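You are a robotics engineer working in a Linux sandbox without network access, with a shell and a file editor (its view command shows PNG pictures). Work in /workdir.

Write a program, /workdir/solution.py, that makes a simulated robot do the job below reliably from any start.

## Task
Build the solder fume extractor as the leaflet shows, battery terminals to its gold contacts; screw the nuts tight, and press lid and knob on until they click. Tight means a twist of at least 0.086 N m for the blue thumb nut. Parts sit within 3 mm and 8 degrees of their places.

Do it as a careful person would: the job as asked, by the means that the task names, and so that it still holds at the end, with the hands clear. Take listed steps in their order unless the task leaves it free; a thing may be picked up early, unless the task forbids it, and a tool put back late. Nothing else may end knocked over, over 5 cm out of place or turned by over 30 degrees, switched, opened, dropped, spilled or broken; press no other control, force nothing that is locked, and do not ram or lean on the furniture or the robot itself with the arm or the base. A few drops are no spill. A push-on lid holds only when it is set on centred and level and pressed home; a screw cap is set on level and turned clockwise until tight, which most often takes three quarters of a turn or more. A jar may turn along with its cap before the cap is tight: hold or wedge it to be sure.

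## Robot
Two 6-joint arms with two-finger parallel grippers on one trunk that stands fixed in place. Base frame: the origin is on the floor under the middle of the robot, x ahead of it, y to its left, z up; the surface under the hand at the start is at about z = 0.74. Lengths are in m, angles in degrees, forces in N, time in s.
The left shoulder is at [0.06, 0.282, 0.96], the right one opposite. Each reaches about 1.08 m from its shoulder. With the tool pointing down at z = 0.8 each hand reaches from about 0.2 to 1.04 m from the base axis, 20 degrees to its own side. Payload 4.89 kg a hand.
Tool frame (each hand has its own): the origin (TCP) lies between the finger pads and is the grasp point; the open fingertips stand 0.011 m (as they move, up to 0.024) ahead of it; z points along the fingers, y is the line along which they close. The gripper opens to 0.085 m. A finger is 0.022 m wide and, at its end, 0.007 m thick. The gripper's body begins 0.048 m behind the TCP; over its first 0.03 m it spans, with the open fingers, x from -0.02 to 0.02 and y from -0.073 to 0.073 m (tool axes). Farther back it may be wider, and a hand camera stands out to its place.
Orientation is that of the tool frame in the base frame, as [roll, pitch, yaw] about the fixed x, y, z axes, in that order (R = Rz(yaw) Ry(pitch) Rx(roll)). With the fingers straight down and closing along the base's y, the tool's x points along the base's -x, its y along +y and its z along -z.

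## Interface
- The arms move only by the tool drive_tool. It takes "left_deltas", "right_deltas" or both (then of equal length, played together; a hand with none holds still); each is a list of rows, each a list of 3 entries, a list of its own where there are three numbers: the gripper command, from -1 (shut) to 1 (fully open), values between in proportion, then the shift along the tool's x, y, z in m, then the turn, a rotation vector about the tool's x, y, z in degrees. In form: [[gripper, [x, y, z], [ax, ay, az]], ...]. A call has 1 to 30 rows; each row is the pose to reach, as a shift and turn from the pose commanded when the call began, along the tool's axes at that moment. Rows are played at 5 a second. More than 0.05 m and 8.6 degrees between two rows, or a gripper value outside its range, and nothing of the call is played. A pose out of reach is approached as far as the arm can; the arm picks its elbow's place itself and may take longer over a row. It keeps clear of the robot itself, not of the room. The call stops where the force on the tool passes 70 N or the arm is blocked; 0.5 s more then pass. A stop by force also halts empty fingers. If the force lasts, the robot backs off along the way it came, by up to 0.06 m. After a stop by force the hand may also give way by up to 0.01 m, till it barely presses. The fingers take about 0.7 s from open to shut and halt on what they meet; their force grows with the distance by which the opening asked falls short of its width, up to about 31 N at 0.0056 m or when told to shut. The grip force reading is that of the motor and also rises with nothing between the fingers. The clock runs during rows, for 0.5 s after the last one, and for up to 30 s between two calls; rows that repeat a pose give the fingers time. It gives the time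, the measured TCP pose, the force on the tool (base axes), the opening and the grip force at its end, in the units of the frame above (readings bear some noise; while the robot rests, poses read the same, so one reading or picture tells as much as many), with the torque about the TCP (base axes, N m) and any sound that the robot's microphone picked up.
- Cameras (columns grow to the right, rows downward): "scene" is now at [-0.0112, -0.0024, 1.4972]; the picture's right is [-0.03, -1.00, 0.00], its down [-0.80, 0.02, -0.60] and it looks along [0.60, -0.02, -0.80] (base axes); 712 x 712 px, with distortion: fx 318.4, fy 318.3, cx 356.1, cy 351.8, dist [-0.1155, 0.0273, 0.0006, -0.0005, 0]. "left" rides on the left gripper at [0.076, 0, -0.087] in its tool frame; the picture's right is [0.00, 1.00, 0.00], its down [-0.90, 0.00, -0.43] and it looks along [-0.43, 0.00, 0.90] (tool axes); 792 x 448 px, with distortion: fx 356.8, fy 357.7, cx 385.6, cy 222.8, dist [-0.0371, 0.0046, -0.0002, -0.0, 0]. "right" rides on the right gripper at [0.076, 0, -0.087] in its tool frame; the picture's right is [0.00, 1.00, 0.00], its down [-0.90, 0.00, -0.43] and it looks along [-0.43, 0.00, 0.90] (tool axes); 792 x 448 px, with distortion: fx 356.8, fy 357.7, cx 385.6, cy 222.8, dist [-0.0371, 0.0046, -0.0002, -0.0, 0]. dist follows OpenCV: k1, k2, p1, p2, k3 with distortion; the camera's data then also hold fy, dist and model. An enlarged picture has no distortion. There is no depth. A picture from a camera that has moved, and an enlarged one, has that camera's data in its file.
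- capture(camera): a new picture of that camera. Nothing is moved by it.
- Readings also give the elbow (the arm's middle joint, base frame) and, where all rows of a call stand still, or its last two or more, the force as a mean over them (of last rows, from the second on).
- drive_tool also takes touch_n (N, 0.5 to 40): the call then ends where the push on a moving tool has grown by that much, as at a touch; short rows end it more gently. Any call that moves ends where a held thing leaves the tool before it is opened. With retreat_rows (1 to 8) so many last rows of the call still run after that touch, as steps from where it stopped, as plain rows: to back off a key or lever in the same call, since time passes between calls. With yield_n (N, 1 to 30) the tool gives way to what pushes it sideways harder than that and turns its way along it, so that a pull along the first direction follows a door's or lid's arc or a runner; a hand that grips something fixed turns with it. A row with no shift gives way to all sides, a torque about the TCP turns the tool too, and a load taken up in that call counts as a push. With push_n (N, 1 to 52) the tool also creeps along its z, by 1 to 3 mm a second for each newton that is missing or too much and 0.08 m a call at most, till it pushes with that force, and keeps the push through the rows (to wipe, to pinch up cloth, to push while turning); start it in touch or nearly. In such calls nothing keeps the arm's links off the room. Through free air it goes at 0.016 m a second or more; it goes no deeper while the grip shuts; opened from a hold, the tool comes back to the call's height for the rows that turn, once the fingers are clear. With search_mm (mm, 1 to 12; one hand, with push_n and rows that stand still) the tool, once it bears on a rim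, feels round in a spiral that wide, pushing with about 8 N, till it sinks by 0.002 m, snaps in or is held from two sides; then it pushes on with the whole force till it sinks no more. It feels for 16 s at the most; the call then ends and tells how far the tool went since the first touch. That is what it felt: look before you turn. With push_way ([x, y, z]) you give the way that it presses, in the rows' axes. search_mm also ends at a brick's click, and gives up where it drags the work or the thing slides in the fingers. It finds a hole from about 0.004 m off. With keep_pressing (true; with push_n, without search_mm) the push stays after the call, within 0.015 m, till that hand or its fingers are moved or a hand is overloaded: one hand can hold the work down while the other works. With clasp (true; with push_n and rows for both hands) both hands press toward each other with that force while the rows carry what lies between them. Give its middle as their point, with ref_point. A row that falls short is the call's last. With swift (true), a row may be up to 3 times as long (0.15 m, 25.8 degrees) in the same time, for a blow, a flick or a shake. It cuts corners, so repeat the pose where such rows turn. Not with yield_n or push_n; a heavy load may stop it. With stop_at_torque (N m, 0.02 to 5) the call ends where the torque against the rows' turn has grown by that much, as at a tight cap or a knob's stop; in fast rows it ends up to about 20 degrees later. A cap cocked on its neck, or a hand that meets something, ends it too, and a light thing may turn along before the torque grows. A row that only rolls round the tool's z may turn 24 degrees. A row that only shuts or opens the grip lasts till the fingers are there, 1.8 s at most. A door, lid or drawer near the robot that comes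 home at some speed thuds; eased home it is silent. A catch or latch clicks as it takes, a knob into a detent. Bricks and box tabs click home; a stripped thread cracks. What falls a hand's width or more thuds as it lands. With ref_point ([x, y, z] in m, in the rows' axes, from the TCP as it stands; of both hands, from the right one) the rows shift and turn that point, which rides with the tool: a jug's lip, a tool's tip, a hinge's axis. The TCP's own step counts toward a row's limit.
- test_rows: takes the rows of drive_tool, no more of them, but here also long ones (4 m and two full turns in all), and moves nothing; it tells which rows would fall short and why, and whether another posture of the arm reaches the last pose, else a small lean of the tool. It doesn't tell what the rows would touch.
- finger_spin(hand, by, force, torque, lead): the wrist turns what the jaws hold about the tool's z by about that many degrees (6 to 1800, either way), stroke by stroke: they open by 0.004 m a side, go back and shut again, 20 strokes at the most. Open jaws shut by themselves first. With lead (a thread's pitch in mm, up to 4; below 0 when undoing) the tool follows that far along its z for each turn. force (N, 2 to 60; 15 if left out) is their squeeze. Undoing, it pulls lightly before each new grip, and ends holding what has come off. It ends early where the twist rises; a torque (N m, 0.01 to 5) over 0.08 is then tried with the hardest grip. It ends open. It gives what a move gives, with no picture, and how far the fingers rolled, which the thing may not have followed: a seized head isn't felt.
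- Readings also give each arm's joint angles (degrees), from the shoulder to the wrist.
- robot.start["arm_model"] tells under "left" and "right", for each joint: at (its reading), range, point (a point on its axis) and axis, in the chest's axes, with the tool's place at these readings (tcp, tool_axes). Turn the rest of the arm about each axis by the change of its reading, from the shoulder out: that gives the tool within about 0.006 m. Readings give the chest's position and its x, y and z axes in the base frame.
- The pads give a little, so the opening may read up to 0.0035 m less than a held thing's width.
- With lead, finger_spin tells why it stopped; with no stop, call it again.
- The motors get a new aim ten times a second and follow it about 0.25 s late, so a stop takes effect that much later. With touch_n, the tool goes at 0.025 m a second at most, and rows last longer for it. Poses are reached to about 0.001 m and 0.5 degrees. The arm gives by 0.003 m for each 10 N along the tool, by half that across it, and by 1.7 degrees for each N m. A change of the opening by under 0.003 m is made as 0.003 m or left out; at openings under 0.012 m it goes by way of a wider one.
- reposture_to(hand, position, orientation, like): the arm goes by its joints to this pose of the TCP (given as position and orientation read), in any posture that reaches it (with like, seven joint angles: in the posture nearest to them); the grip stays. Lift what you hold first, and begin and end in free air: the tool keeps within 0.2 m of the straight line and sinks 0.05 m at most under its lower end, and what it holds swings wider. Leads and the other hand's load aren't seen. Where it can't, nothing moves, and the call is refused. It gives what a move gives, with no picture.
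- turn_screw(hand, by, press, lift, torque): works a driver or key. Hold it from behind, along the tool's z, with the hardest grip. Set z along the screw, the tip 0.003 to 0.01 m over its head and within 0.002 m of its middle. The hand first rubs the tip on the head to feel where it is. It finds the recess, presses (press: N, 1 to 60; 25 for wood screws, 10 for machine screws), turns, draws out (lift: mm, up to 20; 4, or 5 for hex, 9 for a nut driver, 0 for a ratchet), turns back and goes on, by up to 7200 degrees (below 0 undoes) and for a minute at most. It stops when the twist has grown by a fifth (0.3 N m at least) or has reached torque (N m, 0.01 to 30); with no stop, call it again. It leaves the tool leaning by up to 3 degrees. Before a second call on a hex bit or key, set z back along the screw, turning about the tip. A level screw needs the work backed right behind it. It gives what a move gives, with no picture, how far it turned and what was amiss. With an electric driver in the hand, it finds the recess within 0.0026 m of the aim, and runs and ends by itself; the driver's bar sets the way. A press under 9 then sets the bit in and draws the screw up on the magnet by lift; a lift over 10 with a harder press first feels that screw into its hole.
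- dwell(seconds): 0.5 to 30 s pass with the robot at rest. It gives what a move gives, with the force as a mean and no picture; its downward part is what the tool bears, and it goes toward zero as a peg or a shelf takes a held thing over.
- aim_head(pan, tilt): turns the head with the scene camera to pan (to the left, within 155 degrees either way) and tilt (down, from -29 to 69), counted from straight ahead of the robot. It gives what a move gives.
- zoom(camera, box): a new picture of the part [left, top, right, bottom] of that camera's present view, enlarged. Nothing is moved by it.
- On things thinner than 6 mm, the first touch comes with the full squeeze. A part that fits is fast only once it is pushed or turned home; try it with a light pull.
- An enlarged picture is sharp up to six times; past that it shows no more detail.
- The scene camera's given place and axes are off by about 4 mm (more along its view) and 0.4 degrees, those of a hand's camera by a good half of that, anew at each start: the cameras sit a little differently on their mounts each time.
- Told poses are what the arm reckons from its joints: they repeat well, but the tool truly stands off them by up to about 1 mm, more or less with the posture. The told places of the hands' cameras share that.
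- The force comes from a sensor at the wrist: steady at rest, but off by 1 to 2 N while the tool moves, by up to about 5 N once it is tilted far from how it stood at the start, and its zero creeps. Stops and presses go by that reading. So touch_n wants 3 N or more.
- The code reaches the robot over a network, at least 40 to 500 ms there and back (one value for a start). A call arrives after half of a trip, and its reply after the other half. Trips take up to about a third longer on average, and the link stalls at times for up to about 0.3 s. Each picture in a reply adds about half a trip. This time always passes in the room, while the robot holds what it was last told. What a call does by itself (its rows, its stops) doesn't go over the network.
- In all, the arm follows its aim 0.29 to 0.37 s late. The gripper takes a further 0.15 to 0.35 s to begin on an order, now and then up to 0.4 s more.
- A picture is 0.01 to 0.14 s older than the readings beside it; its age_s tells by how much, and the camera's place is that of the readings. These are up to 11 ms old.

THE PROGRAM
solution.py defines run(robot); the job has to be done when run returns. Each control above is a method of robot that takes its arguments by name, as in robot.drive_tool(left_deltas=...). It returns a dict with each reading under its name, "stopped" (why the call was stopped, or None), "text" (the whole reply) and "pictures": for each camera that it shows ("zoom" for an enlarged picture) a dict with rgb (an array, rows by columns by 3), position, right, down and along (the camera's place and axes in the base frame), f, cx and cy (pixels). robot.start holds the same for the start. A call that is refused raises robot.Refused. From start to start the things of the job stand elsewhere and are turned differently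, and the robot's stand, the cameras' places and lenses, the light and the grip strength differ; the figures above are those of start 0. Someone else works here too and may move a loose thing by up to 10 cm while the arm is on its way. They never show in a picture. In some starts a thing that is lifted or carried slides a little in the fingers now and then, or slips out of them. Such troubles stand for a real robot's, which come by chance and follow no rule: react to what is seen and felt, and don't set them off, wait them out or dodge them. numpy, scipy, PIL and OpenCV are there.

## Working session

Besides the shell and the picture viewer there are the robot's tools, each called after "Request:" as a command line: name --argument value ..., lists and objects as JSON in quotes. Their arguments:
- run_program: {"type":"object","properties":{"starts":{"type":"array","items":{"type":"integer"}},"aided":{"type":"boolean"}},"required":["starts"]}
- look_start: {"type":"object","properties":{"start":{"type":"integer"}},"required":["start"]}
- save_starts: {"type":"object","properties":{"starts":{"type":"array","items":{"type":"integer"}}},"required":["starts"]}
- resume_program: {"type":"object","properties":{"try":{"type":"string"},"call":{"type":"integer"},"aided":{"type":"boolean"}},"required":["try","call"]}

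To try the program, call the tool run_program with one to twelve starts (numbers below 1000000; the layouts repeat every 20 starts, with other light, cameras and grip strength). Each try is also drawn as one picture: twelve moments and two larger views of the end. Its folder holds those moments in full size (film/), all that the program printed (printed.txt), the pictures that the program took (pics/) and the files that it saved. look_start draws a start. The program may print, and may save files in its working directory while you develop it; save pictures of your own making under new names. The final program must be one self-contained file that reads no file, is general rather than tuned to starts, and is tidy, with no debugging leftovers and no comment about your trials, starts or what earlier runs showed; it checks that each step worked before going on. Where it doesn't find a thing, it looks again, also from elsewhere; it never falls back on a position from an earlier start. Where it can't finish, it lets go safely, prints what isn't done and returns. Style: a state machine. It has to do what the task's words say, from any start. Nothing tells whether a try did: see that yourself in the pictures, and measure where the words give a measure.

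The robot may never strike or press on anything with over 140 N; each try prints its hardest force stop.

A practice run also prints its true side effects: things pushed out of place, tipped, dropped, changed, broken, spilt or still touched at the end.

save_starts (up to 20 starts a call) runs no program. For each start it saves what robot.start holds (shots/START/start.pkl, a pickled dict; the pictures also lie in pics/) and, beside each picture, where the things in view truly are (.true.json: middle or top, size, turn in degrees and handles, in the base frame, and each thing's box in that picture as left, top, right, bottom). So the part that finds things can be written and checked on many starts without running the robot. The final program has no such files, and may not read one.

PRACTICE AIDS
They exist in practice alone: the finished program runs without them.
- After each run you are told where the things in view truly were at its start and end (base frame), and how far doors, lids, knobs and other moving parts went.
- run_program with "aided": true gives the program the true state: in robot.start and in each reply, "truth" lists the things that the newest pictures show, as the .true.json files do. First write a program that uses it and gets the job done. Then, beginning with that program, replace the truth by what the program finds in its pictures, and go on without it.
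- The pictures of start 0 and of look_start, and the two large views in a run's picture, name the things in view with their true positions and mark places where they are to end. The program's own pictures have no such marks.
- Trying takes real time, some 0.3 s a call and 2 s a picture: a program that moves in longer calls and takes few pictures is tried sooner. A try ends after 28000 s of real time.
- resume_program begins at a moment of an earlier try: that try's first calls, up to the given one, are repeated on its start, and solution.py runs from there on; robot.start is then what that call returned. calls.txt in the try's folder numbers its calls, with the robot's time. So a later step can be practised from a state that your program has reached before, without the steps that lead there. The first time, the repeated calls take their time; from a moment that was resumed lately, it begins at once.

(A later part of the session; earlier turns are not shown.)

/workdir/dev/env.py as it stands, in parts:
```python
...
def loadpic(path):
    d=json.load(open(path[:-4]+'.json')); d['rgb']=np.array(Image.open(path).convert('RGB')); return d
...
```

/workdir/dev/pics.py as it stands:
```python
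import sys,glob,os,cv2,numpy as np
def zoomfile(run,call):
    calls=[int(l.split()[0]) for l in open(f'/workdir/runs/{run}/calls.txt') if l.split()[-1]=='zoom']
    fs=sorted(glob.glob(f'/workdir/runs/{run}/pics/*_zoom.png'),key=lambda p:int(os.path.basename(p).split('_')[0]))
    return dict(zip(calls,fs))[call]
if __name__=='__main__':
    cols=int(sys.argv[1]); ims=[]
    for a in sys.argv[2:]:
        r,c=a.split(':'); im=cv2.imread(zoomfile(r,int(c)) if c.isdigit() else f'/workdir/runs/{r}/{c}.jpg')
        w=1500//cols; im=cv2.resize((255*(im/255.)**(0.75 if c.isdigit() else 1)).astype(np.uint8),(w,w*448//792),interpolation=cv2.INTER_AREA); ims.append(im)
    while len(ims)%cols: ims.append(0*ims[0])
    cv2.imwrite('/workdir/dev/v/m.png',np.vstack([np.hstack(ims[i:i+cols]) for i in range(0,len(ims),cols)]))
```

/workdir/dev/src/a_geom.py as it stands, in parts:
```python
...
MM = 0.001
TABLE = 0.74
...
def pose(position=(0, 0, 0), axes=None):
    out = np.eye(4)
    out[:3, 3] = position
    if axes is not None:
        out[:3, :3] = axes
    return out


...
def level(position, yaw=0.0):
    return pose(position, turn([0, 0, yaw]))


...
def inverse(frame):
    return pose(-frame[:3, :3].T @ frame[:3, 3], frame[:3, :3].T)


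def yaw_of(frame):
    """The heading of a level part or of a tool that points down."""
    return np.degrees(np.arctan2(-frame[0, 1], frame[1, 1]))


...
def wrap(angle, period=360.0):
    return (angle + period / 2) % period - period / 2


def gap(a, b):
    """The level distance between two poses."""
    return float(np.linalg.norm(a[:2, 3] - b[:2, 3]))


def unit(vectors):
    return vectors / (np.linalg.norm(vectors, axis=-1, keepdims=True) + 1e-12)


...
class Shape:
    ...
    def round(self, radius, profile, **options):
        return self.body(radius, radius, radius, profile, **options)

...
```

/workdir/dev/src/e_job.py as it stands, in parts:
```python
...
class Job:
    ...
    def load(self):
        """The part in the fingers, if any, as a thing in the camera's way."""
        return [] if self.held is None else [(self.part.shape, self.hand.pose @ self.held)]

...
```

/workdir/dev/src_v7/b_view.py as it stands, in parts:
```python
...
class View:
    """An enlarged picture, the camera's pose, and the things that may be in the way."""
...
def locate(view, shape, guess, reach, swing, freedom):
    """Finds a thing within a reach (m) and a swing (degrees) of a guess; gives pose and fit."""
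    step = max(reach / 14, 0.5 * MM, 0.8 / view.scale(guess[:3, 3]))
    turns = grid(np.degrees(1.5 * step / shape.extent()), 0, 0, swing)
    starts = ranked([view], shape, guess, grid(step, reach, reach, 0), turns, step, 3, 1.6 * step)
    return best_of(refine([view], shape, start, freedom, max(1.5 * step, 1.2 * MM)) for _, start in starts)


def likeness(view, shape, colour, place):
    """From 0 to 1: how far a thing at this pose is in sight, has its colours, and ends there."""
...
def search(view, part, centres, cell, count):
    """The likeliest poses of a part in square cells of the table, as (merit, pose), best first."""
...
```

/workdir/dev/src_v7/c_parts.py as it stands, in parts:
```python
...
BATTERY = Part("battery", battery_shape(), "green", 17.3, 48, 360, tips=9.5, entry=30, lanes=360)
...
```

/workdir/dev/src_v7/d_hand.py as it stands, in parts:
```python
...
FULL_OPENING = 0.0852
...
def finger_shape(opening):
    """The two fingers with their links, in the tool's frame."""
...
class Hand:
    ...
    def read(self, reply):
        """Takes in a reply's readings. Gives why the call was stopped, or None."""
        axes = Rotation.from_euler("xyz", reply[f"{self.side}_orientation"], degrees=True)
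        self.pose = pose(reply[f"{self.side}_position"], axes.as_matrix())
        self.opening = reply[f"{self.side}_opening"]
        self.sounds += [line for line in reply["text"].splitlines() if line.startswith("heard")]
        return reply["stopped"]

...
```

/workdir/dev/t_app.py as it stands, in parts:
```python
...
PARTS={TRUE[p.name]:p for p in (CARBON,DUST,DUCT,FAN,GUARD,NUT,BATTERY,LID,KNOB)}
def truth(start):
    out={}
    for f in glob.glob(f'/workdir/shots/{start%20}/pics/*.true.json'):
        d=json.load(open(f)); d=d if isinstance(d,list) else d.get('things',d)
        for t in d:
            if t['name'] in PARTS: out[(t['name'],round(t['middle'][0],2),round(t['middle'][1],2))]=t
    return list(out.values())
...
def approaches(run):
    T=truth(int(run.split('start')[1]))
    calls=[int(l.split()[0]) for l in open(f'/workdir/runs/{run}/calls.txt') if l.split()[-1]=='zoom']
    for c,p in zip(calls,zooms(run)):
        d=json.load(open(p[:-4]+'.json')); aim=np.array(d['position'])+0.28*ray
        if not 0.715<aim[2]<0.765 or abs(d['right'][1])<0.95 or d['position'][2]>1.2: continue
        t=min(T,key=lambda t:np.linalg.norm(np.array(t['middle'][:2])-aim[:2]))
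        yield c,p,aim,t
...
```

```bash
cd /workdir/dev; sed -i "s/'middle'/'centre'/g" t_app.py; nproc; time (ls -d ../runs/023_* ../runs/021_* | xargs -n1 basename | OMP_NUM_THREADS=1 xargs -P2 -n1 python3 t_app.py > v/app.txt 2>&1); wc -l v/app.txt; awk '{for(i=1;i<=NF;i++) if($i=="|"){m[++k]=$(i+1)}; if(m[1]<0.8||m[2]<0.8) print; k=0}' v/app.txt | sort
```

```text
2
798 v/app.txt
021_start100  22 thumb nut      aim z 743 off 168  | 0.00 off  634 z   0 yaw   -0 | 0.00 off  634 z   0 yaw   -0
021_start100  24 carbon filter  aim z 742 off   5  | 0.78 off    2 z 746 yaw    0 | 0.78 off    2 z 747 yaw   -0
021_start100  80 thumb nut      aim z 744 off 170  | 0.00 off  634 z   0 yaw   -0 | 0.00 off  634 z   0 yaw   -0
021_start100 167 thumb nut      aim z 744 off   5  | 0.74 off    3 z 742 yaw   -0 | 0.74 off    3 z 742 yaw    0
021_start100 203 thumb nut      aim z 722 off 164  | 0.20 off  176 z 722 yaw   -0 | 0.18 off  174 z 745 yaw   -0
021_start100 204 thumb nut      aim z 722 off 164  | 0.13 off  171 z 722 yaw    0 | 0.24 off  151 z 744 yaw    0
021_start100 206 thumb nut      aim z 744 off   6  | 0.74 off    3 z 743 yaw    0 | 0.74 off    3 z 742 yaw   -0
021_start100 254 thumb nut      aim z 722 off 134  | 0.21 off  141 z 724 yaw    0 | 0.27 off  141 z 742 yaw   -0
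021_start100 255 thumb nut      aim z 722 off 134  | 0.12 off  140 z 722 yaw   -0 | 0.21 off  140 z 744 yaw   -0
021_start100 289 thumb nut      aim z 724 off 115  | 0.16 off  117 z 724 yaw   -0 | 0.18 off  121 z 742 yaw   -0
021_start100 290 thumb nut      aim z 723 off 115  | 0.17 off  122 z 724 yaw    0 | 0.21 off  125 z 744 yaw   -0
021_start100 292 thumb nut      aim z 745 off   6  | 0.77 off    4 z 743 yaw    0 | 0.76 off    4 z 742 yaw    0
021_start100 342 battery        aim z 722 off 161  | 0.00 off  589 z   0 yaw   -0 | 0.00 off  589 z   0 yaw   -0
021_start100 343 battery        aim z 722 off 161  | 0.00 off  589 z   0 yaw   -0 | 0.00 off  589 z   0 yaw   -0
021_start100 408 speed knob     aim z 745 off   4  | 0.76 off    1 z 744 yaw    0 | 0.76 off    1 z 744 yaw    0
021_start101  22 battery        aim z 744 off 155  | 0.00 off  583 z   0 yaw   -0 | 0.00 off  583 z   0 yaw   -0
021_start101  24 carbon filter  aim z 741 off  12  | 0.77 off    5 z 742 yaw   -0 | 0.77 off    4 z 743 yaw   -0
021_start101  79 battery        aim z 743 off 156  | 0.00 off  583 z   0 yaw   -0 | 0.00 off  583 z   0 yaw   -0
021_start101 196 carbon filter  aim z 724 off 131  | 0.00 off  687 z   0 yaw   -0 | 0.00 off  687 z   0 yaw   -0
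021_start101 197 carbon filter  aim z 724 off 131  | 0.00 off  687 z   0 yaw   -0 | 0.00 off  687 z   0 yaw   -0
021_start101 199 thumb nut      aim z 743 off   9  | 0.74 off    1 z 743 yaw   -0 | 0.74 off    2 z 743 yaw    0
021_start101 235 battery        aim z 725 off 134  | 0.00 off  583 z   0 yaw   -0 | 0.00 off  583 z   0 yaw   -0
021_start101 236 battery        aim z 725 off 134  | 0.00 off  583 z   0 yaw   -0 | 0.00 off  583 z   0 yaw   -0
021_start101 273 carbon filter  aim z 723 off  99  | 0.38 off   90 z 721 yaw    0 | 0.46 off   78 z 742 yaw    0
021_start101 274 carbon filter  aim z 723 off  99  | 0.35 off  117 z 723 yaw    0 | 0.41 off  114 z 744 yaw    0
021_start101 311 thumb nut      aim z 723 off 156  | 0.27 off  165 z 723 yaw    0 | 0.24 off  163 z 743 yaw   -0
021_start101 312 thumb nut      aim z 723 off 156  | 0.24 off  161 z 723 yaw    0 | 0.30 off  160 z 744 yaw    0
021_start101 315 battery        aim z 743 off   9  | 0.67 off    4 z 743 yaw  -94 | 0.97 off    4 z 743 yaw  -90
021_start102  22 thumb nut      aim z 743 off 158  | 0.00 off  742 z   0 yaw   -0 | 0.00 off  742 z   0 yaw   -0
021_start102  24 carbon filter  aim z 741 off   8  | 0.76 off    2 z 743 yaw    0 | 0.77 off    2 z 744 yaw   -0
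021_start102  79 thumb nut      aim z 744 off 159  | 0.00 off  742 z   0 yaw   -0 | 0.00 off  742 z   0 yaw   -0
021_start102 151 thumb nut      aim z 743 off   6  | 0.74 off    4 z 742 yaw    0 | 0.74 off    4 z 743 yaw   -0
021_start102 184 carbon filter  aim z 724 off 162  | 0.00 off  770 z   0 yaw   -0 | 0.00 off  770 z   0 yaw   -0
021_start102 185 carbon filter  aim z 724 off 162  | 0.00 off  770 z   0 yaw   -0 | 0.00 off  770 z   0 yaw   -0
021_start102 187 thumb nut      aim z 743 off   5  | 0.79 off    5 z 741 yaw    0 | 0.78 off    5 z 742 yaw    0
021_start102 224 battery        aim z 723 off 142  | 0.00 off  664 z   0 yaw   -0 | 0.00 off  664 z   0 yaw   -0
021_start102 225 battery        aim z 723 off 142  | 0.00 off  664 z   0 yaw   -0 | 0.00 off  664 z   0 yaw   -0
021_start102 264 carbon filter  aim z 721 off 112  | 0.21 off  108 z 721 yaw   -0 | 0.34 off  106 z 744 yaw   -0
021_start102 265 carbon filter  aim z 721 off 112  | 0.00 off  770 z   0 yaw   -0 | 0.00 off  770 z   0 yaw   -0
021_start102 303 thumb nut      aim z 721 off 143  | 0.20 off  146 z 721 yaw    0 | 0.20 off  144 z 745 yaw   -0
021_start102 304 thumb nut      aim z 721 off 143  | 0.15 off  145 z 721 yaw   -0 | 0.24 off  143 z 744 yaw   -0
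021_start102 307 battery        aim z 741 off   8  | 0.72 off   13 z 743 yaw    1 | 0.98 off    2 z 744 yaw  -90
021_start103  22 thumb nut      aim z 744 off 114  | 0.00 off  634 z   0 yaw   -0 | 0.00 off  634 z   0 yaw   -0
021_start103  24 carbon filter  aim z 740 off   3  | 0.79 off    2 z 743 yaw    0 | 0.78 off    2 z 744 yaw   -0
021_start103  34 thumb nut      aim z 737 off  81  | 0.00 off  634 z   0 yaw   -0 | 0.00 off  634 z   0 yaw   -0
021_start103  60 thumb nut      aim z 735 off  78  | 0.00 off  634 z   0 yaw   -0 | 0.00 off  634 z   0 yaw   -0
021_start103  82 thumb nut      aim z 742 off 112  | 0.00 off  634 z   0 yaw   -0 | 0.00 off  634 z   0 yaw   -0
021_start103  92 thumb nut      aim z 740 off  83  | 0.00 off  634 z   0 yaw   -0 | 0.00 off  634 z   0 yaw   -0
021_start103 123 thumb nut      aim z 736 off  80  | 0.00 off  634 z   0 yaw   -0 | 0.00 off  634 z   0 yaw   -0
021_start103 146 thumb nut      aim z 734 off  80  | 0.00 off  634 z   0 yaw   -0 | 0.00 off  634 z   0 yaw   -0
021_start103 173 thumb nut      aim z 745 off 103  | 0.00 off  634 z   0 yaw   -0 | 0.00 off  634 z   0 yaw   -0
021_start103 184 thumb nut      aim z 726 off 105  | 0.17 off  118 z 727 yaw   -0 | 0.19 off  131 z 744 yaw    0
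021_start103 185 thumb nut      aim z 726 off 105  | 0.23 off  127 z 726 yaw    0 | 0.26 off  131 z 744 yaw   -0
021_start103 194 thumb nut      aim z 728 off 124  | 0.20 off  125 z 729 yaw    0 | 0.24 off  131 z 744 yaw   -0
021_start103 195 thumb nut      aim z 728 off 124  | 0.23 off  128 z 729 yaw    0 | 0.30 off  131 z 744 yaw   -0
021_start103 202 thumb nut      aim z 722 off 125  | 0.16 off  128 z 723 yaw   -0 | 0.20 off  125 z 744 yaw    0
021_start103 203 thumb nut      aim z 722 off 125  | 0.21 off  130 z 722 yaw   -0 | 0.29 off  131 z 744 yaw    0
021_start103 213 thumb nut      aim z 744 off  67  | 0.00 off  683 z   0 yaw   -0 | 0.00 off  683 z   0 yaw   -0
021_start103 224 thumb nut      aim z 725 off  66  | 0.19 off   83 z 725 yaw   -0 | 0.25 off   82 z 745 yaw    0
021_start103 225 thumb nut      aim z 725 off  66  | 0.22 off   84 z 725 yaw    0 | 0.18 off   79 z 744 yaw    0
021_start103 239 thumb nut      aim z 722 off  84  | 0.24 off   96 z 723 yaw   -0 | 0.33 off   92 z 743 yaw   -0
021_start103 240 thumb nut      aim z 722 off  84  | 0.26 off   97 z 722 yaw   -0 | 0.36 off   91 z 744 yaw    0
021_start103 250 thumb nut      aim z 744 off  54  | 0.00 off  634 z   0 yaw   -0 | 0.00 off  634 z   0 yaw   -0
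021_start103 267 thumb nut      aim z 726 off  53  | 0.24 off   72 z 726 yaw    0 | 0.20 off   74 z 744 yaw    0
021_start103 268 thumb nut      aim z 725 off  53  | 0.26 off   71 z 725 yaw    0 | 0.19 off   73 z 744 yaw    0
021_start103 282 thumb nut      aim z 723 off  72  | 0.19 off   78 z 723 yaw   -0 | 0.21 off   78 z 743 yaw    0
021_start103 283 thumb nut      aim z 723 off  72  | 0.23 off   78 z 723 yaw   -0 | 0.28 off   82 z 744 yaw    0
021_start103 285 thumb nut      aim z 743 off   1  | 0.77 off    2 z 742 yaw    0 | 0.77 off    2 z 742 yaw    0
021_start103 293 thumb nut      aim z 744 off 108  | 0.00 off  634 z   0 yaw   -0 | 0.00 off  634 z   0 yaw   -0
021_start103 304 thumb nut      aim z 725 off 108  | 0.00 off  634 z   0 yaw   -0 | 0.13 off  125 z 745 yaw    0
021_start103 305 thumb nut      aim z 725 off 108  | 0.00 off  634 z   0 yaw   -0 | 0.00 off  634 z   0 yaw   -0
021_start103 319 thumb nut      aim z 722 off 129  | 0.17 off  139 z 722 yaw   -0 | 0.18 off  136 z 743 yaw   -0
021_start103 320 thumb nut      aim z 722 off 129  | 0.19 off  128 z 722 yaw   -0 | 0.29 off  130 z 744 yaw   -0
021_start103 331 thumb nut      aim z 740 off  96  | 0.00 off  683 z   0 yaw   -0 | 0.00 off  683 z   0 yaw   -0
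021_start103 354 thumb nut      aim z 738 off  97  | 0.00 off  683 z   0 yaw   -0 | 0.00 off  683 z   0 yaw   -0
021_start103 377 thumb nut      aim z 739 off 119  | 0.00 off  683 z   0 yaw   -0 | 0.00 off  683 z   0 yaw   -0
021_start104  22 thumb nut      aim z 744 off 170  | 0.00 off  686 z   0 yaw   -0 | 0.00 off  686 z   0 yaw   -0
021_start104  24 carbon filter  aim z 743 off   5  | 0.78 off    2 z 744 yaw    0 | 0.78 off    2 z 744 yaw    0
021_start104  32 thumb nut      aim z 737 off 183  | 0.00 off  638 z   0 yaw   -0 | 0.00 off  638 z   0 yaw   -0
021_start104  53 thumb nut      aim z 735 off 180  | 0.00 off  638 z   0 yaw   -0 | 0.00 off  638 z   0 yaw   -0
021_start104  74 thumb nut      aim z 744 off 167  | 0.00 off  686 z   0 yaw   -0 | 0.00 off  686 z   0 yaw   -0
021_start104  84 thumb nut      aim z 743 off 181  | 0.00 off  638 z   0 yaw   -0 | 0.00 off  638 z   0 yaw   -0
021_start104 110 thumb nut      aim z 736 off 182  | 0.00 off  638 z   0 yaw   -0 | 0.00 off  638 z   0 yaw   -0
021_start104 134 thumb nut      aim z 734 off 180  | 0.00 off  638 z   0 yaw   -0 | 0.00 off  638 z   0 yaw   -0
021_start104 161 battery        aim z 744 off 152  | 0.00 off  601 z   0 yaw   -0 | 0.00 off  601 z   0 yaw   -0
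021_start104 172 battery        aim z 725 off 153  | 0.00 off  601 z   0 yaw   -0 | 0.00 off  601 z   0 yaw   -0
021_start104 173 battery        aim z 725 off 153  | 0.00 off  601 z   0 yaw   -0 | 0.00 off  601 z   0 yaw   -0
021_start104 184 battery        aim z 721 off 159  | 0.00 off  601 z   0 yaw   -0 | 0.00 off  601 z   0 yaw   -0
021_start104 185 battery        aim z 721 off 159  | 0.00 off  601 z   0 yaw   -0 | 0.00 off  601 z   0 yaw   -0
021_start104 200 thumb nut      aim z 744 off 153  | 0.12 off  133 z 744 yaw    0 | 0.13 off  132 z 744 yaw   -0
021_start104 210 thumb nut      aim z 724 off 151  | 0.19 off  142 z 726 yaw   -0 | 0.27 off  143 z 743 yaw   -0
021_start104 211 thumb nut      aim z 724 off 151  | 0.21 off  141 z 724 yaw   -0 | 0.26 off  145 z 744 yaw   -0
021_start104 220 thumb nut      aim z 721 off 144  | 0.22 off  147 z 723 yaw    0 | 0.27 off  148 z 743 yaw    0
021_start104 221 thumb nut      aim z 721 off 144  | 0.22 off  148 z 721 yaw   -0 | 0.24 off  147 z 743 yaw    0
021_start104 223 thumb nut      aim z 744 off   7  | 0.76 off    1 z 742 yaw    0 | 0.76 off    1 z 742 yaw    0
021_start104 231 thumb nut      aim z 744 off 161  | 0.15 off  146 z 744 yaw   -0 | 0.15 off  146 z 744 yaw   -0
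021_start104 247 thumb nut      aim z 725 off 159  | 0.15 off  151 z 725 yaw   -0 | 0.15 off  152 z 744 yaw    0
021_start104 248 thumb nut      aim z 725 off 159  | 0.16 off  150 z 724 yaw   -0 | 0.23 off  153 z 744 yaw    0
021_start104 262 thumb nut      aim z 723 off 151  | 0.16 off  152 z 723 yaw   -0 | 0.18 off  156 z 746 yaw    0
021_start104 263 thumb nut      aim z 723 off 151  | 0.20 off  153 z 723 yaw    0 | 0.22 off  156 z 744 yaw   -0
021_start104 273 carbon filter  aim z 744 off 168  | 0.39 off  176 z 744 yaw   -0 | 0.39 off  176 z 744 yaw    0
021_start104 287 carbon filter  aim z 725 off 167  | 0.48 off  164 z 726 yaw   -0 | 0.28 off  189 z 744 yaw    0
021_start104 288 carbon filter  aim z 725 off 167  | 0.00 off  705 z   0 yaw   -0 | 0.00 off  705 z   0 yaw   -0
021_start104 297 carbon filter  aim z 724 off 174  | 0.46 off  165 z 724 yaw   -0 | 0.40 off  165 z 745 yaw    0
021_start104 298 carbon filter  aim z 724 off 174  | 0.24 off  175 z 724 yaw    0 | 0.00 off  705 z   0 yaw   -0
021_start104 329 thumb nut      aim z 739 off 168  | 0.00 off  686 z   0 yaw   -0 | 0.00 off  686 z   0 yaw   -0
021_start104 358 thumb nut      aim z 738 off 167  | 0.00 off  686 z   0 yaw   -0 | 0.00 off  686 z   0 yaw   -0
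021_start104 381 thumb nut      aim z 739 off 174  | 0.00 off  686 z   0 yaw   -0 | 0.00 off  686 z   0 yaw   -0
021_start105  22 battery        aim z 743 off 138  | 0.00 off  583 z   0 yaw   -0 | 0.00 off  583 z   0 yaw   -0
021_start105  24 carbon filter  aim z 742 off  13  | 0.82 off    2 z 743 yaw   -0 | 0.79 off    1 z 746 yaw   -0
021_start105  79 battery        aim z 744 off 138  | 0.00 off  583 z   0 yaw   -0 | 0.00 off  583 z   0 yaw   -0
021_start105 194 battery        aim z 725 off 141  | 0.00 off  583 z   0 yaw   -0 | 0.00 off  583 z   0 yaw   -0
021_start105 195 battery        aim z 725 off 141  | 0.00 off  583 z   0 yaw   -0 | 0.00 off  583 z   0 yaw   -0
021_start105 197 thumb nut      aim z 743 off  11  | 0.77 off    3 z 745 yaw   -0 | 0.78 off    3 z 746 yaw   -0
021_start105 231 thumb nut      aim z 723 off 150  | 0.19 off  150 z 725 yaw    0 | 0.25 off  152 z 744 yaw    0
021_start105 232 thumb nut      aim z 723 off 150  | 0.11 off  151 z 722 yaw    0 | 0.21 off  152 z 745 yaw   -0
021_start105 263 fan            aim z 722 off 147  | 0.12 off  162 z 722 yaw    1 | 0.12 off  167 z 743 yaw   11
021_start105 264 fan            aim z 722 off 147  | 0.11 off  160 z 721 yaw   -9 | 0.08 off  165 z 744 yaw  -34
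021_start105 300 battery        aim z 724 off 124  | 0.00 off  583 z   0 yaw   -0 | 0.00 off  583 z   0 yaw   -0
021_start105 301 battery        aim z 724 off 124  | 0.00 off  583 z   0 yaw   -0 | 0.00 off  583 z   0 yaw   -0
021_start105 304 battery        aim z 743 off  10  | 0.97 off    2 z 745 yaw  -90 | 0.70 off   10 z 743 yaw    1
021_start106  22 thumb nut      aim z 744 off 150  | 0.00 off  616 z   0 yaw   -0 | 0.00 off  616 z   0 yaw   -0
021_start106  24 carbon filter  aim z 744 off   6  | 0.75 off    3 z 742 yaw    0 | 0.75 off    3 z 742 yaw    0
021_start106  77 thumb nut      aim z 743 off 150  | 0.00 off  616 z   0 yaw   -0 | 0.00 off  616 z   0 yaw   -0
021_start106 197 thumb nut      aim z 724 off  91  | 0.22 off   91 z 723 yaw    0 | 0.23 off   94 z 744 yaw   -0
021_start106 198 thumb nut      aim z 724 off  91  | 0.23 off   91 z 724 yaw   -0 | 0.27 off   93 z 744 yaw    0
021_start106 235 thumb nut      aim z 724 off 160  | 0.14 off  151 z 726 yaw   -0 | 0.19 off  153 z 745 yaw   -0
021_start106 236 thumb nut      aim z 724 off 160  | 0.14 off  158 z 724 yaw    0 | 0.22 off  161 z 745 yaw    0
021_start106 238 thumb nut      aim z 744 off   2  | 0.77 off    2 z 745 yaw   -0 | 0.77 off    2 z 745 yaw    0
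021_start106 276 thumb nut      aim z 723 off 139  | 0.21 off  137 z 723 yaw   -0 | 0.22 off  137 z 744 yaw    0
021_start106 277 thumb nut      aim z 723 off 139  | 0.17 off  136 z 722 yaw   -0 | 0.19 off  134 z 744 yaw    0
021_start106 311 thumb nut      aim z 725 off 118  | 0.19 off  119 z 725 yaw   -0 | 0.29 off  106 z 744 yaw    0
021_start106 312 thumb nut      aim z 725 off 118  | 0.18 off  118 z 725 yaw   -0 | 0.23 off  117 z 744 yaw   -0
< truncated lines 136-456 >
...start118 244 thumb nut      aim z 745 off  84  | 0.27 off   96 z 745 yaw    0 | 0.26 off   96 z 744 yaw    0
023_start118 273 thumb nut      aim z 725 off  86  | 0.21 off   91 z 724 yaw   -0 | 0.25 off   92 z 744 yaw   -0
023_start118 274 thumb nut      aim z 725 off  86  | 0.22 off   91 z 725 yaw    0 | 0.27 off   92 z 744 yaw    0
023_start118 284 thumb nut      aim z 725 off  89  | 0.19 off   91 z 725 yaw    0 | 0.26 off   88 z 744 yaw    0
023_start118 285 thumb nut      aim z 725 off  89  | 0.24 off   91 z 725 yaw   -0 | 0.29 off   92 z 744 yaw    0
023_start118 287 thumb nut      aim z 743 off   2  | 0.78 off    0 z 742 yaw    0 | 0.78 off    1 z 742 yaw   -0
023_start118 295 thumb nut      aim z 745 off 131  | 0.14 off  142 z 745 yaw    0 | 0.13 off  143 z 744 yaw    0
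023_start118 308 thumb nut      aim z 725 off 132  | 0.16 off  136 z 725 yaw    0 | 0.19 off  136 z 744 yaw   -0
023_start118 309 thumb nut      aim z 725 off 132  | 0.16 off  139 z 725 yaw   -0 | 0.21 off  135 z 744 yaw   -0
023_start118 318 thumb nut      aim z 721 off 135  | 0.18 off  135 z 722 yaw    0 | 0.24 off  136 z 744 yaw    0
023_start118 319 thumb nut      aim z 721 off 135  | 0.16 off  133 z 721 yaw    0 | 0.26 off  136 z 744 yaw    0
023_start119  22 thumb nut      aim z 744 off 135  | 0.00 off  630 z   0 yaw   -0 | 0.00 off  630 z   0 yaw   -0
023_start119  24 carbon filter  aim z 742 off  18  | 0.67 off    0 z 744 yaw   -0 | 0.69 off    1 z 742 yaw    0
023_start119  32 thumb nut      aim z 736 off 139  | 0.00 off  630 z   0 yaw   -0 | 0.00 off  630 z   0 yaw   -0
023_start119  50 dust filter    aim z 733 off  12  | 0.50 off    6 z 735 yaw    0 | 0.98 off    0 z 745 yaw   -0
023_start119  58 dust filter    aim z 744 off   2  | 0.27 off   24 z 744 yaw   -0 | 0.29 off   29 z 743 yaw   -0
023_start119  66 thumb nut      aim z 736 off 140  | 0.00 off  630 z   0 yaw   -0 | 0.00 off  630 z   0 yaw   -0
023_start119  87 thumb nut      aim z 743 off 135  | 0.00 off  630 z   0 yaw   -0 | 0.00 off  630 z   0 yaw   -0
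023_start119  89 fan duct       aim z 734 off   6  | 0.53 off    6 z 737 yaw   -3 | 1.00 off    1 z 746 yaw   -4
023_start119  97 thumb nut      aim z 741 off 141  | 0.00 off  630 z   0 yaw   -0 | 0.00 off  630 z   0 yaw   -0
023_start119 124 thumb nut      aim z 730 off 145  | 0.00 off  630 z   0 yaw   -0 | 0.00 off  630 z   0 yaw   -0
023_start119 125 thumb nut      aim z 731 off 145  | 0.00 off  630 z   0 yaw   -0 | 0.00 off  630 z   0 yaw   -0
023_start119 140 thumb nut      aim z 736 off 142  | 0.00 off  630 z   0 yaw   -0 | 0.00 off  630 z   0 yaw   -0
023_start119 167 thumb nut      aim z 733 off 141  | 0.00 off  630 z   0 yaw   -0 | 0.00 off  630 z   0 yaw   -0
023_start119 182 thumb nut      aim z 742 off  12  | 0.78 off    1 z 744 yaw    0 | 0.78 off    0 z 745 yaw   -0
023_start119 190 thumb nut      aim z 744 off 175  | 0.00 off  630 z   0 yaw   -0 | 0.00 off  630 z   0 yaw   -0
023_start119 202 thumb nut      aim z 725 off 174  | 0.15 off  170 z 725 yaw    0 | 0.19 off  188 z 744 yaw    0
023_start119 203 thumb nut      aim z 725 off 174  | 0.12 off  169 z 725 yaw   -0 | 0.16 off  174 z 744 yaw   -0
023_start119 216 thumb nut      aim z 720 off 174  | 0.13 off  170 z 721 yaw    0 | 0.17 off  190 z 744 yaw    0
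023_start119 217 thumb nut      aim z 720 off 174  | 0.17 off  186 z 720 yaw    0 | 0.18 off  178 z 744 yaw    0
023_start119 227 thumb nut      aim z 744 off 111  | 0.00 off  630 z   0 yaw   -0 | 0.00 off  630 z   0 yaw   -0
023_start119 243 thumb nut      aim z 725 off 109  | 0.18 off  101 z 725 yaw   -0 | 0.20 off  112 z 745 yaw    0
023_start119 244 thumb nut      aim z 725 off 109  | 0.20 off  111 z 725 yaw    0 | 0.19 off  112 z 744 yaw   -0
023_start119 258 thumb nut      aim z 722 off 109  | 0.15 off  109 z 722 yaw    0 | 0.23 off  111 z 745 yaw    0
023_start119 259 thumb nut      aim z 722 off 109  | 0.17 off  109 z 722 yaw    0 | 0.18 off  113 z 744 yaw   -0
023_start119 269 thumb nut      aim z 745 off 132  | 0.00 off  630 z   0 yaw   -0 | 0.00 off  630 z   0 yaw   -0
023_start119 285 thumb nut      aim z 726 off 131  | 0.15 off  132 z 727 yaw    0 | 0.14 off  136 z 744 yaw    0
023_start119 286 thumb nut      aim z 726 off 131  | 0.16 off  132 z 726 yaw   -0 | 0.18 off  137 z 744 yaw   -0
023_start119 295 thumb nut      aim z 722 off 131  | 0.13 off  131 z 723 yaw   -0 | 0.15 off  138 z 744 yaw   -0
023_start119 296 thumb nut      aim z 722 off 131  | 0.17 off  131 z 722 yaw   -0 | 0.21 off  137 z 744 yaw    0
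023_start119 306 thumb nut      aim z 744 off 158  | 0.00 off  630 z   0 yaw   -0 | 0.00 off  630 z   0 yaw   -0
023_start119 322 thumb nut      aim z 725 off 159  | 0.11 off  148 z 726 yaw    0 | 0.16 off  153 z 744 yaw   -0
023_start119 323 thumb nut      aim z 725 off 159  | 0.18 off  152 z 724 yaw    0 | 0.22 off  157 z 744 yaw    0
023_start119 335 thumb nut      aim z 720 off 159  | 0.12 off  150 z 722 yaw   -0 | 0.19 off  150 z 745 yaw    0
023_start119 336 thumb nut      aim z 720 off 159  | 0.20 off  156 z 720 yaw   -0 | 0.21 off  160 z 744 yaw    0
023_start119 347 thumb nut      aim z 740 off 176  | 0.00 off  679 z   0 yaw   -0 | 0.00 off  679 z   0 yaw   -0
023_start119 379 battery lid    aim z 730 off  11  | 0.48 off   12 z 731 yaw  -87 | 1.00 off    0 z 744 yaw    3
023_start119 392 battery lid    aim z 730 off   9  | 0.42 off   10 z 729 yaw    3 | 1.00 off    0 z 744 yaw    3
023_start119 405 battery lid    aim z 730 off   9  | 0.52 off   13 z 728 yaw  -87 | 1.00 off    0 z 744 yaw    3
023_start119 447 fan            aim z 750 off 156  | 0.14 off  155 z 750 yaw   13 | 0.14 off  165 z 744 yaw  -19
023_start119 458 fan            aim z 746 off 154  | 0.13 off  164 z 746 yaw  -21 | 0.13 off  158 z 744 yaw    8
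023_start119 462 fan            aim z 762 off 157  | 0.13 off  162 z 762 yaw  -23 | 0.12 off  166 z 744 yaw   32
023_start119 479 fan            aim z 736 off 109  | 0.05 off  102 z 736 yaw   -1 | 0.06 off  122 z 744 yaw  -23
023_start119 490 battery        aim z 748 off 195  | 0.00 off  627 z   0 yaw   -0 | 0.00 off  627 z   0 yaw   -0
023_start119 510 thumb nut      aim z 735 off 200  | 0.22 off  173 z 736 yaw    0 | 0.19 off  176 z 744 yaw    0
023_start119 518 fan            aim z 763 off 211  | 0.10 off  190 z 763 yaw   41 | 0.11 off  186 z 744 yaw   -8
023_start119 542 thumb nut      aim z 737 off 130  | 0.00 off  679 z   0 yaw   -0 | 0.00 off  679 z   0 yaw   -0
023_start119 557 speed knob     aim z 744 off  20  | 0.80 off    2 z 745 yaw    0 | 0.79 off    1 z 742 yaw   -0
023_start119 565 thumb nut      aim z 738 off 129  | 0.00 off  679 z   0 yaw   -0 | 0.00 off  679 z   0 yaw   -0
023_start120  22 thumb nut      aim z 743 off 168  | 0.00 off  634 z   0 yaw   -0 | 0.00 off  634 z   0 yaw   -0
023_start120  24 carbon filter  aim z 741 off   7  | 0.74 off    2 z 740 yaw    0 | 0.75 off    4 z 745 yaw   -0
023_start120  83 thumb nut      aim z 744 off 168  | 0.00 off  634 z   0 yaw   -0 | 0.00 off  634 z   0 yaw   -0
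023_start120 204 thumb nut      aim z 722 off 161  | 0.18 off  167 z 722 yaw   -0 | 0.23 off  146 z 743 yaw   -0
023_start120 205 thumb nut      aim z 722 off 161  | 0.17 off  166 z 722 yaw   -0 | 0.26 off  171 z 744 yaw   -0
023_start120 241 thumb nut      aim z 722 off 131  | 0.25 off  132 z 722 yaw    0 | 0.27 off  139 z 744 yaw    0
023_start120 242 thumb nut      aim z 722 off 131  | 0.22 off  137 z 722 yaw    0 | 0.29 off  139 z 744 yaw    0
023_start120 281 thumb nut      aim z 724 off 110  | 0.18 off  117 z 725 yaw   -0 | 0.21 off  122 z 744 yaw   -0
023_start120 282 thumb nut      aim z 724 off 110  | 0.20 off  117 z 724 yaw   -0 | 0.26 off  121 z 743 yaw    0
023_start120 322 battery        aim z 720 off 167  | 0.00 off  589 z   0 yaw   -0 | 0.00 off  589 z   0 yaw   -0
023_start120 323 battery        aim z 720 off 167  | 0.00 off  589 z   0 yaw   -0 | 0.00 off  589 z   0 yaw   -0
023_start121  22 battery        aim z 743 off 154  | 0.00 off  583 z   0 yaw   -0 | 0.00 off  583 z   0 yaw   -0
023_start121  24 carbon filter  aim z 743 off  10  | 0.72 off    3 z 742 yaw    0 | 0.79 off    3 z 748 yaw   -0
023_start121  78 battery        aim z 744 off 155  | 0.00 off  583 z   0 yaw   -0 | 0.00 off  583 z   0 yaw   -0
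023_start121 187 carbon filter  aim z 724 off 131  | 0.00 off  687 z   0 yaw   -0 | 0.00 off  687 z   0 yaw   -0
023_start121 188 carbon filter  aim z 724 off 131  | 0.00 off  687 z   0 yaw   -0 | 0.00 off  687 z   0 yaw   -0
023_start121 190 thumb nut      aim z 743 off   7  | 0.86 off    2 z 743 yaw    0 | 0.78 off    2 z 745 yaw   -0
023_start121 230 battery        aim z 724 off 136  | 0.00 off  583 z   0 yaw   -0 | 0.00 off  583 z   0 yaw   -0
023_start121 231 battery        aim z 724 off 136  | 0.00 off  583 z   0 yaw   -0 | 0.00 off  583 z   0 yaw   -0
023_start121 266 carbon filter  aim z 720 off 100  | 0.47 off  116 z 720 yaw    0 | 0.40 off   88 z 744 yaw    0
023_start121 267 carbon filter  aim z 720 off 100  | 0.38 off  114 z 719 yaw    0 | 0.32 off  118 z 744 yaw    0
023_start121 305 thumb nut      aim z 721 off 154  | 0.19 off  163 z 720 yaw    0 | 0.20 off  166 z 744 yaw   -0
023_start121 306 thumb nut      aim z 721 off 154  | 0.27 off  163 z 721 yaw    0 | 0.28 off  159 z 744 yaw    0
023_start121 322 carbon filter  aim z 743 off  55  | 0.37 off   67 z 744 yaw    0 | 0.36 off   68 z 745 yaw   -0
023_start122  22 battery        aim z 743 off 160  | 0.00 off  664 z   0 yaw   -0 | 0.00 off  664 z   0 yaw   -0
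023_start122  24 carbon filter  aim z 743 off   6  | 0.69 off    1 z 742 yaw    0 | 0.69 off    2 z 744 yaw   -0
023_start122  61 carbon filter  aim z 740 off  13  | 0.10 off   29 z 741 yaw    0 | 0.09 off   27 z 745 yaw    0
023_start122  92 thumb nut      aim z 744 off 161  | 0.00 off  742 z   0 yaw   -0 | 0.00 off  742 z   0 yaw   -0
023_start122 199 thumb nut      aim z 725 off 163  | 0.20 off  171 z 726 yaw    0 | 0.25 off  170 z 745 yaw    0
023_start122 200 thumb nut      aim z 725 off 163  | 0.17 off  171 z 726 yaw   -0 | 0.26 off  170 z 744 yaw   -0
023_start122 231 battery        aim z 724 off 144  | 0.00 off  664 z   0 yaw   -0 | 0.00 off  664 z   0 yaw   -0
023_start122 232 battery        aim z 724 off 144  | 0.00 off  664 z   0 yaw   -0 | 0.00 off  664 z   0 yaw   -0
023_start122 234 thumb nut      aim z 744 off   4  | 0.73 off    0 z 745 yaw   -0 | 0.74 off    0 z 745 yaw   -0
023_start122 269 carbon filter  aim z 723 off 115  | 0.17 off  109 z 723 yaw    0 | 0.24 off  106 z 744 yaw    0
023_start122 270 carbon filter  aim z 723 off 115  | 0.27 off  127 z 723 yaw   -0 | 0.00 off  770 z   0 yaw   -0
023_start122 272 thumb nut      aim z 743 off   3  | 0.79 off    0 z 745 yaw   -0 | 0.79 off    0 z 745 yaw    0
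023_start122 308 thumb nut      aim z 722 off 141  | 0.19 off  144 z 722 yaw    0 | 0.22 off  144 z 744 yaw   -0
023_start122 309 thumb nut      aim z 722 off 141  | 0.18 off  144 z 722 yaw   -0 | 0.26 off  144 z 744 yaw    0
023_start123  22 thumb nut      aim z 743 off 112  | 0.00 off  634 z   0 yaw   -0 | 0.00 off  634 z   0 yaw   -0
023_start123  24 carbon filter  aim z 742 off   5  | 0.75 off    3 z 740 yaw   -0 | 0.74 off    3 z 740 yaw    0
023_start123  32 thumb nut      aim z 737 off  82  | 0.00 off  634 z   0 yaw   -0 | 0.00 off  634 z   0 yaw   -0
023_start123  55 thumb nut      aim z 737 off  81  | 0.00 off  634 z   0 yaw   -0 | 0.00 off  634 z   0 yaw   -0
023_start123  76 thumb nut      aim z 744 off 114  | 0.00 off  634 z   0 yaw   -0 | 0.00 off  634 z   0 yaw   -0
023_start123  86 thumb nut      aim z 741 off  84  | 0.00 off  634 z   0 yaw   -0 | 0.00 off  634 z   0 yaw   -0
023_start123 124 thumb nut      aim z 736 off  82  | 0.00 off  634 z   0 yaw   -0 | 0.00 off  634 z   0 yaw   -0
023_start123 146 thumb nut      aim z 735 off  83  | 0.00 off  634 z   0 yaw   -0 | 0.00 off  634 z   0 yaw   -0
023_start123 165 thumb nut      aim z 744 off   8  | 0.77 off    2 z 743 yaw   -0 | 0.77 off    2 z 743 yaw   -0
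023_start123 173 thumb nut      aim z 743 off 108  | 0.00 off  634 z   0 yaw   -0 | 0.00 off  634 z   0 yaw   -0
023_start123 189 thumb nut      aim z 725 off 106  | 0.15 off  120 z 725 yaw    0 | 0.14 off  132 z 744 yaw    0
023_start123 190 thumb nut      aim z 725 off 106  | 0.16 off  119 z 725 yaw   -0 | 0.16 off  121 z 744 yaw   -0
023_start123 200 thumb nut      aim z 724 off 127  | 0.12 off  129 z 724 yaw    0 | 0.14 off  132 z 743 yaw    0
023_start123 201 thumb nut      aim z 724 off 127  | 0.14 off  130 z 724 yaw   -0 | 0.22 off  133 z 744 yaw    0
023_start123 203 thumb nut      aim z 743 off   8  | 0.79 off    2 z 742 yaw   -0 | 0.78 off    2 z 743 yaw   -0
023_start123 213 thumb nut      aim z 743 off  69  | 0.00 off  634 z   0 yaw   -0 | 0.00 off  634 z   0 yaw   -0
023_start123 227 thumb nut      aim z 724 off  68  | 0.19 off   87 z 724 yaw    0 | 0.20 off   83 z 744 yaw   -0
023_start123 228 thumb nut      aim z 724 off  68  | 0.14 off   87 z 723 yaw    0 | 0.13 off   82 z 744 yaw    0
023_start123 237 thumb nut      aim z 721 off  86  | 0.19 off   85 z 720 yaw    0 | 0.27 off   93 z 743 yaw    0
023_start123 238 thumb nut      aim z 721 off  86  | 0.16 off   88 z 721 yaw    0 | 0.22 off   87 z 744 yaw   -0
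023_start123 240 thumb nut      aim z 745 off   7  | 0.79 off    2 z 743 yaw    0 | 0.79 off    2 z 743 yaw    0
023_start123 248 thumb nut      aim z 744 off  57  | 0.00 off  634 z   0 yaw   -0 | 0.00 off  634 z   0 yaw   -0
023_start123 265 thumb nut      aim z 726 off  59  | 0.14 off   74 z 726 yaw   -0 | 0.12 off   83 z 744 yaw    0
023_start123 266 thumb nut      aim z 725 off  59  | 0.14 off   74 z 725 yaw   -0 | 0.17 off   77 z 744 yaw   -0
023_start123 280 thumb nut      aim z 723 off  76  | 0.17 off   80 z 723 yaw    0 | 0.18 off   81 z 743 yaw    0
023_start123 281 thumb nut      aim z 723 off  76  | 0.15 off   81 z 723 yaw   -0 | 0.19 off   83 z 744 yaw    0
023_start123 283 thumb nut      aim z 743 off   8  | 0.77 off    1 z 742 yaw    0 | 0.77 off    1 z 743 yaw    0
023_start123 291 thumb nut      aim z 743 off 113  | 0.00 off  634 z   0 yaw   -0 | 0.00 off  634 z   0 yaw   -0
023_start123 306 thumb nut      aim z 725 off 112  | 0.10 off  131 z 725 yaw   -0 | 0.14 off  130 z 745 yaw    0
023_start123 307 thumb nut      aim z 725 off 112  | 0.07 off  131 z 725 yaw   -0 | 0.13 off  131 z 744 yaw   -0
023_start123 316 thumb nut      aim z 723 off 132  | 0.14 off  131 z 722 yaw   -0 | 0.15 off  130 z 745 yaw    0
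023_start123 317 thumb nut      aim z 723 off 132  | 0.17 off  132 z 723 yaw    0 | 0.20 off  125 z 744 yaw   -0
023_start123 328 thumb nut      aim z 739 off 101  | 0.00 off  683 z   0 yaw   -0 | 0.00 off  683 z   0 yaw   -0
023_start123 354 thumb nut      aim z 740 off  99  | 0.00 off  683 z   0 yaw   -0 | 0.00 off  683 z   0 yaw   -0
023_start123 378 thumb nut      aim z 739 off 122  | 0.00 off  683 z   0 yaw   -0 | 0.00 off  683 z   0 yaw   -0
real	3m18.058s
user	6m9.738s
sys	0m7.058s
```

```bash
cd /workdir/dev; cat > t_app2.py <<'E'
exec(open('/workdir/dev/t_app.py').read().split("if __name__")[0])
# collect the true approach views: the search from the true place finds the part there
out=[]
for run in sorted(os.path.basename(p) for p in glob.glob('/workdir/runs/02[13]_*')):
    for c,p,aim,t in approaches(run):
        if np.linalg.norm(aim[:2]-t['centre'][:2])>0.025: continue
        part=PARTS[t['name']]; v=View(loadpic(p)); v.blockers.append((finger_shape(FULL_OPENING),v.told@inverse(pose([0.076,0,-0.087],np.column_stack([[0,1,0],unit(np.array([-.9,0,-.43])),unit(np.array([-.43,0,.9]))])))))
        g=level([*t['centre'][:2],TABLE+4*MM],t['yaw']+90)
        sw=4 if part.symmetry else 0
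        pl,s=locate(v,part.shape,g,0.009,sw,(3,3,1,0,0,sw)); m=s*likeness(v,part.shape,part.colour,pl)
        if m>0.6: out.append((run,c,p,part.name,aim,pl,m))
        else: print('skip',run,c,part.name,round(m,2))
pickle.dump(out,open('v/apps.pkl','wb')); print(len(out))
from collections import defaultdict
D=defaultdict(list)
for o in out: D[o[3]].append((o[6],o[4][2]*1000))
for k,v in D.items(): v=np.array(v); print('%-14s n %3d merit min %.2f med %.2f  aim z %.0f..%.0f'%(k,len(v),v[:,0].min(),np.median(v[:,0]),v[:,1].min(),v[:,1].max()))
E
OMP_NUM_THREADS=1 python3 t_app2.py
```

```text
skip 021_start100 346 battery 0.56
skip 021_start100 379 battery lid 0.33
skip 021_start101 338 battery lid 0.49
skip 021_start102 334 battery lid 0.53
skip 021_start103 323 battery 0.55
skip 021_start103 345 battery lid 0.37
skip 021_start104 302 battery 0.54
skip 021_start104 348 battery lid 0.46
skip 021_start105 325 battery lid 0.3
skip 021_start106 315 battery 0.51
skip 021_start106 340 battery lid 0.45
skip 021_start107 32 carbon filter 0.03
skip 021_start107 332 battery 0.33
skip 021_start107 361 battery lid 0.38
skip 021_start108 303 battery 0.5
skip 021_start108 331 battery lid 0.53
skip 021_start109 331 battery 0.27
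skip 021_start109 358 battery lid 0.44
skip 021_start110 319 battery 0.57
skip 021_start110 340 battery lid 0.42
skip 021_start111 360 battery lid 0.47
skip 023_start112 113 fan duct 0.0
skip 023_start112 291 battery 0.48
skip 023_start112 328 battery lid 0.48
skip 023_start113 320 battery 0.28
skip 023_start113 341 battery lid 0.39
skip 023_start114 318 battery 0.55
skip 023_start114 340 battery lid 0.59
skip 023_start115 310 battery 0.33
skip 023_start115 331 battery lid 0.25
skip 023_start116 295 battery 0.51
skip 023_start116 341 battery lid 0.42
skip 023_start117 58 carbon filter 0.0
skip 023_start117 312 battery 0.41
skip 023_start117 336 battery lid 0.55
skip 023_start118 322 battery 0.32
skip 023_start118 348 battery lid 0.38
skip 023_start119 58 dust filter 0.01
skip 023_start119 339 battery 0.42
skip 023_start119 379 battery lid 0.34
skip 023_start119 392 battery lid 0.38
skip 023_start119 405 battery lid 0.35
skip 023_start120 326 battery 0.54
skip 023_start120 348 battery lid 0.35
skip 023_start121 309 battery 0.58
skip 023_start121 348 battery lid 0.33
skip 023_start122 61 carbon filter 0.09
skip 023_start122 312 battery 0.49
skip 023_start122 340 battery lid 0.32
skip 023_start123 320 battery 0.58
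skip 023_start123 346 battery lid 0.56
244
carbon filter  n  24 merit min 0.67 med 0.76  aim z 740..746
dust filter    n  24 merit min 0.94 med 1.00  aim z 733..751
fan duct       n  24 merit min 0.99 med 1.00  aim z 734..749
fan            n  24 merit min 0.94 med 0.97  aim z 736..749
finger guard   n  24 merit min 0.98 med 0.99  aim z 737..747
thumb nut      n  96 merit min 0.71 med 0.80  aim z 742..746
speed knob     n  24 merit min 0.74 med 0.85  aim z 742..746
battery        n   4 merit min 0.62 med 0.63  aim z 741..745
```

```bash
cd /workdir/dev; python3 - <<'E'
s=open('t_app2.py').read()
s=s.replace("""        g=level([*t['centre'][:2],TABLE+4*MM],t['yaw']+90)
        sw=4 if part.symmetry else 0
        pl,s=locate(v,part.shape,g,0.009,sw,(3,3,1,0,0,sw)); m=s*likeness(v,part.shape,part.colour,pl)
""","""        sw=4 if part.symmetry else 0; F=[]
        for a in ((0,180) if part is BATTERY else (0,)):
            g=level([*t['centre'][:2],TABLE+4*MM],t['yaw']+a)
            pl,s=locate(v,part.shape,g,0.009,sw,(3,3,1,0,0,sw)); F.append((s*likeness(v,part.shape,part.colour,pl),pl))
        m,pl=max(F,key=lambda f:f[0])
""")
open('t_app2.py','w').write(s)
E
OMP_NUM_THREADS=1 python3 t_app2.py
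cat > t_app3.py <<'E'
exec(open('/workdir/dev/t_app.py').read().split("if __name__")[0])
from collections import defaultdict
from multiprocessing import Pool
A=pickle.load(open('v/apps.pkl','rb')); NAME={p.name:p for p in PARTS.values()}
only=sys.argv[1].split(',') if len(sys.argv)>1 else None
MOUNT=pose([0.076,0,-0.087],np.column_stack([[0,1,0],unit(np.array([-.9,0,-.43])),unit(np.array([-.43,0,.9]))]))
def one(k):
    run,c,p,name,aim,pl,m=A[k]; part=NAME[name]; v=View(loadpic(p)); v.blockers.append((finger_shape(FULL_OPENING),v.told@inverse(MOUNT)))
    rng=np.random.default_rng(k); out=[]
    for j in range(6 if part.symmetry else 2):
        spot=np.array([*(pl[:2,3]+rng.uniform(-0.014,0.014,2)),TABLE+4*MM]); t=time.process_time()
        f=search(v,part,spot[None],0.04,1); t=time.process_time()-t
        mm,q=f[0] if f else (0,pose())
        dy=abs(wrap(yaw_of(q)-yaw_of(pl),part.symmetry)) if part.symmetry else 0
        out.append((name,gap(q,pl)<0.003 and dy<3,mm,t,run,c,round(gap(q,pl)*1000),round(dy)))
    return out
if __name__=='__main__':
    R=sum(Pool(2).map(one,[k for k,a in enumerate(A) if only is None or a[3] in only]),[])
    D=defaultdict(list)
    for r in R: D[r[0]].append(r)
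    for k,v in D.items():
        bad=[r for r in v if not r[1]]
        print('%-14s %d/%d ok, min merit ok %.2f, t %.2f'%(k,len(v)-len(bad),len(v),min(r[2] for r in v if r[1]),np.mean([r[3] for r in v])),[(r[4][-3:],round(r[2],2),r[6],r[7]) for r in bad][:8])
E
OMP_NUM_THREADS=1 python3 t_app3.py
```

```text
skip 021_start107 32 carbon filter 0.03
skip 023_start112 113 fan duct 0.0
skip 023_start117 58 carbon filter 0.0
skip 023_start119 58 dust filter 0.01
skip 023_start122 61 carbon filter 0.09
290
carbon filter  n  24 merit min 0.67 med 0.76  aim z 740..746
dust filter    n  24 merit min 0.94 med 1.00  aim z 733..751
fan duct       n  24 merit min 0.99 med 1.00  aim z 734..749
fan            n  24 merit min 0.94 med 0.97  aim z 736..749
finger guard   n  24 merit min 0.98 med 0.99  aim z 737..747
thumb nut      n  96 merit min 0.71 med 0.80  aim z 742..746
battery        n  24 merit min 0.70 med 0.97  aim z 737..746
battery lid    n  26 merit min 0.95 med 1.00  aim z 730..751
speed knob     n  24 merit min 0.74 med 0.85  aim z 742..746
carbon filter  48/48 ok, min merit ok 0.66, t 0.42 []
dust filter    48/48 ok, min merit ok 0.93, t 0.29 []
fan duct       144/144 ok, min merit ok 0.98, t 0.66 []
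fan            144/144 ok, min merit ok 0.94, t 0.81 []
finger guard   144/144 ok, min merit ok 0.98, t 0.97 []
thumb nut      192/192 ok, min merit ok 0.71, t 0.11 []
battery        135/144 ok, min merit ok 0.70, t 0.48 [('101', 0.65, 9, 90), ('101', 0.61, 1, 4), ('101', 0.63, 9, 90), ('101', 0.61, 9, 90), ('102', 0.75, 12, 91), ('104', 0.65, 2, 5), ('105', 0.72, 11, 90), ('105', 0.71, 11, 90)]
battery lid    155/156 ok, min merit ok 0.94, t 0.49 [('103', 0.6, 2, 4)]
speed knob     48/48 ok, min merit ok 0.74, t 0.40 []
```

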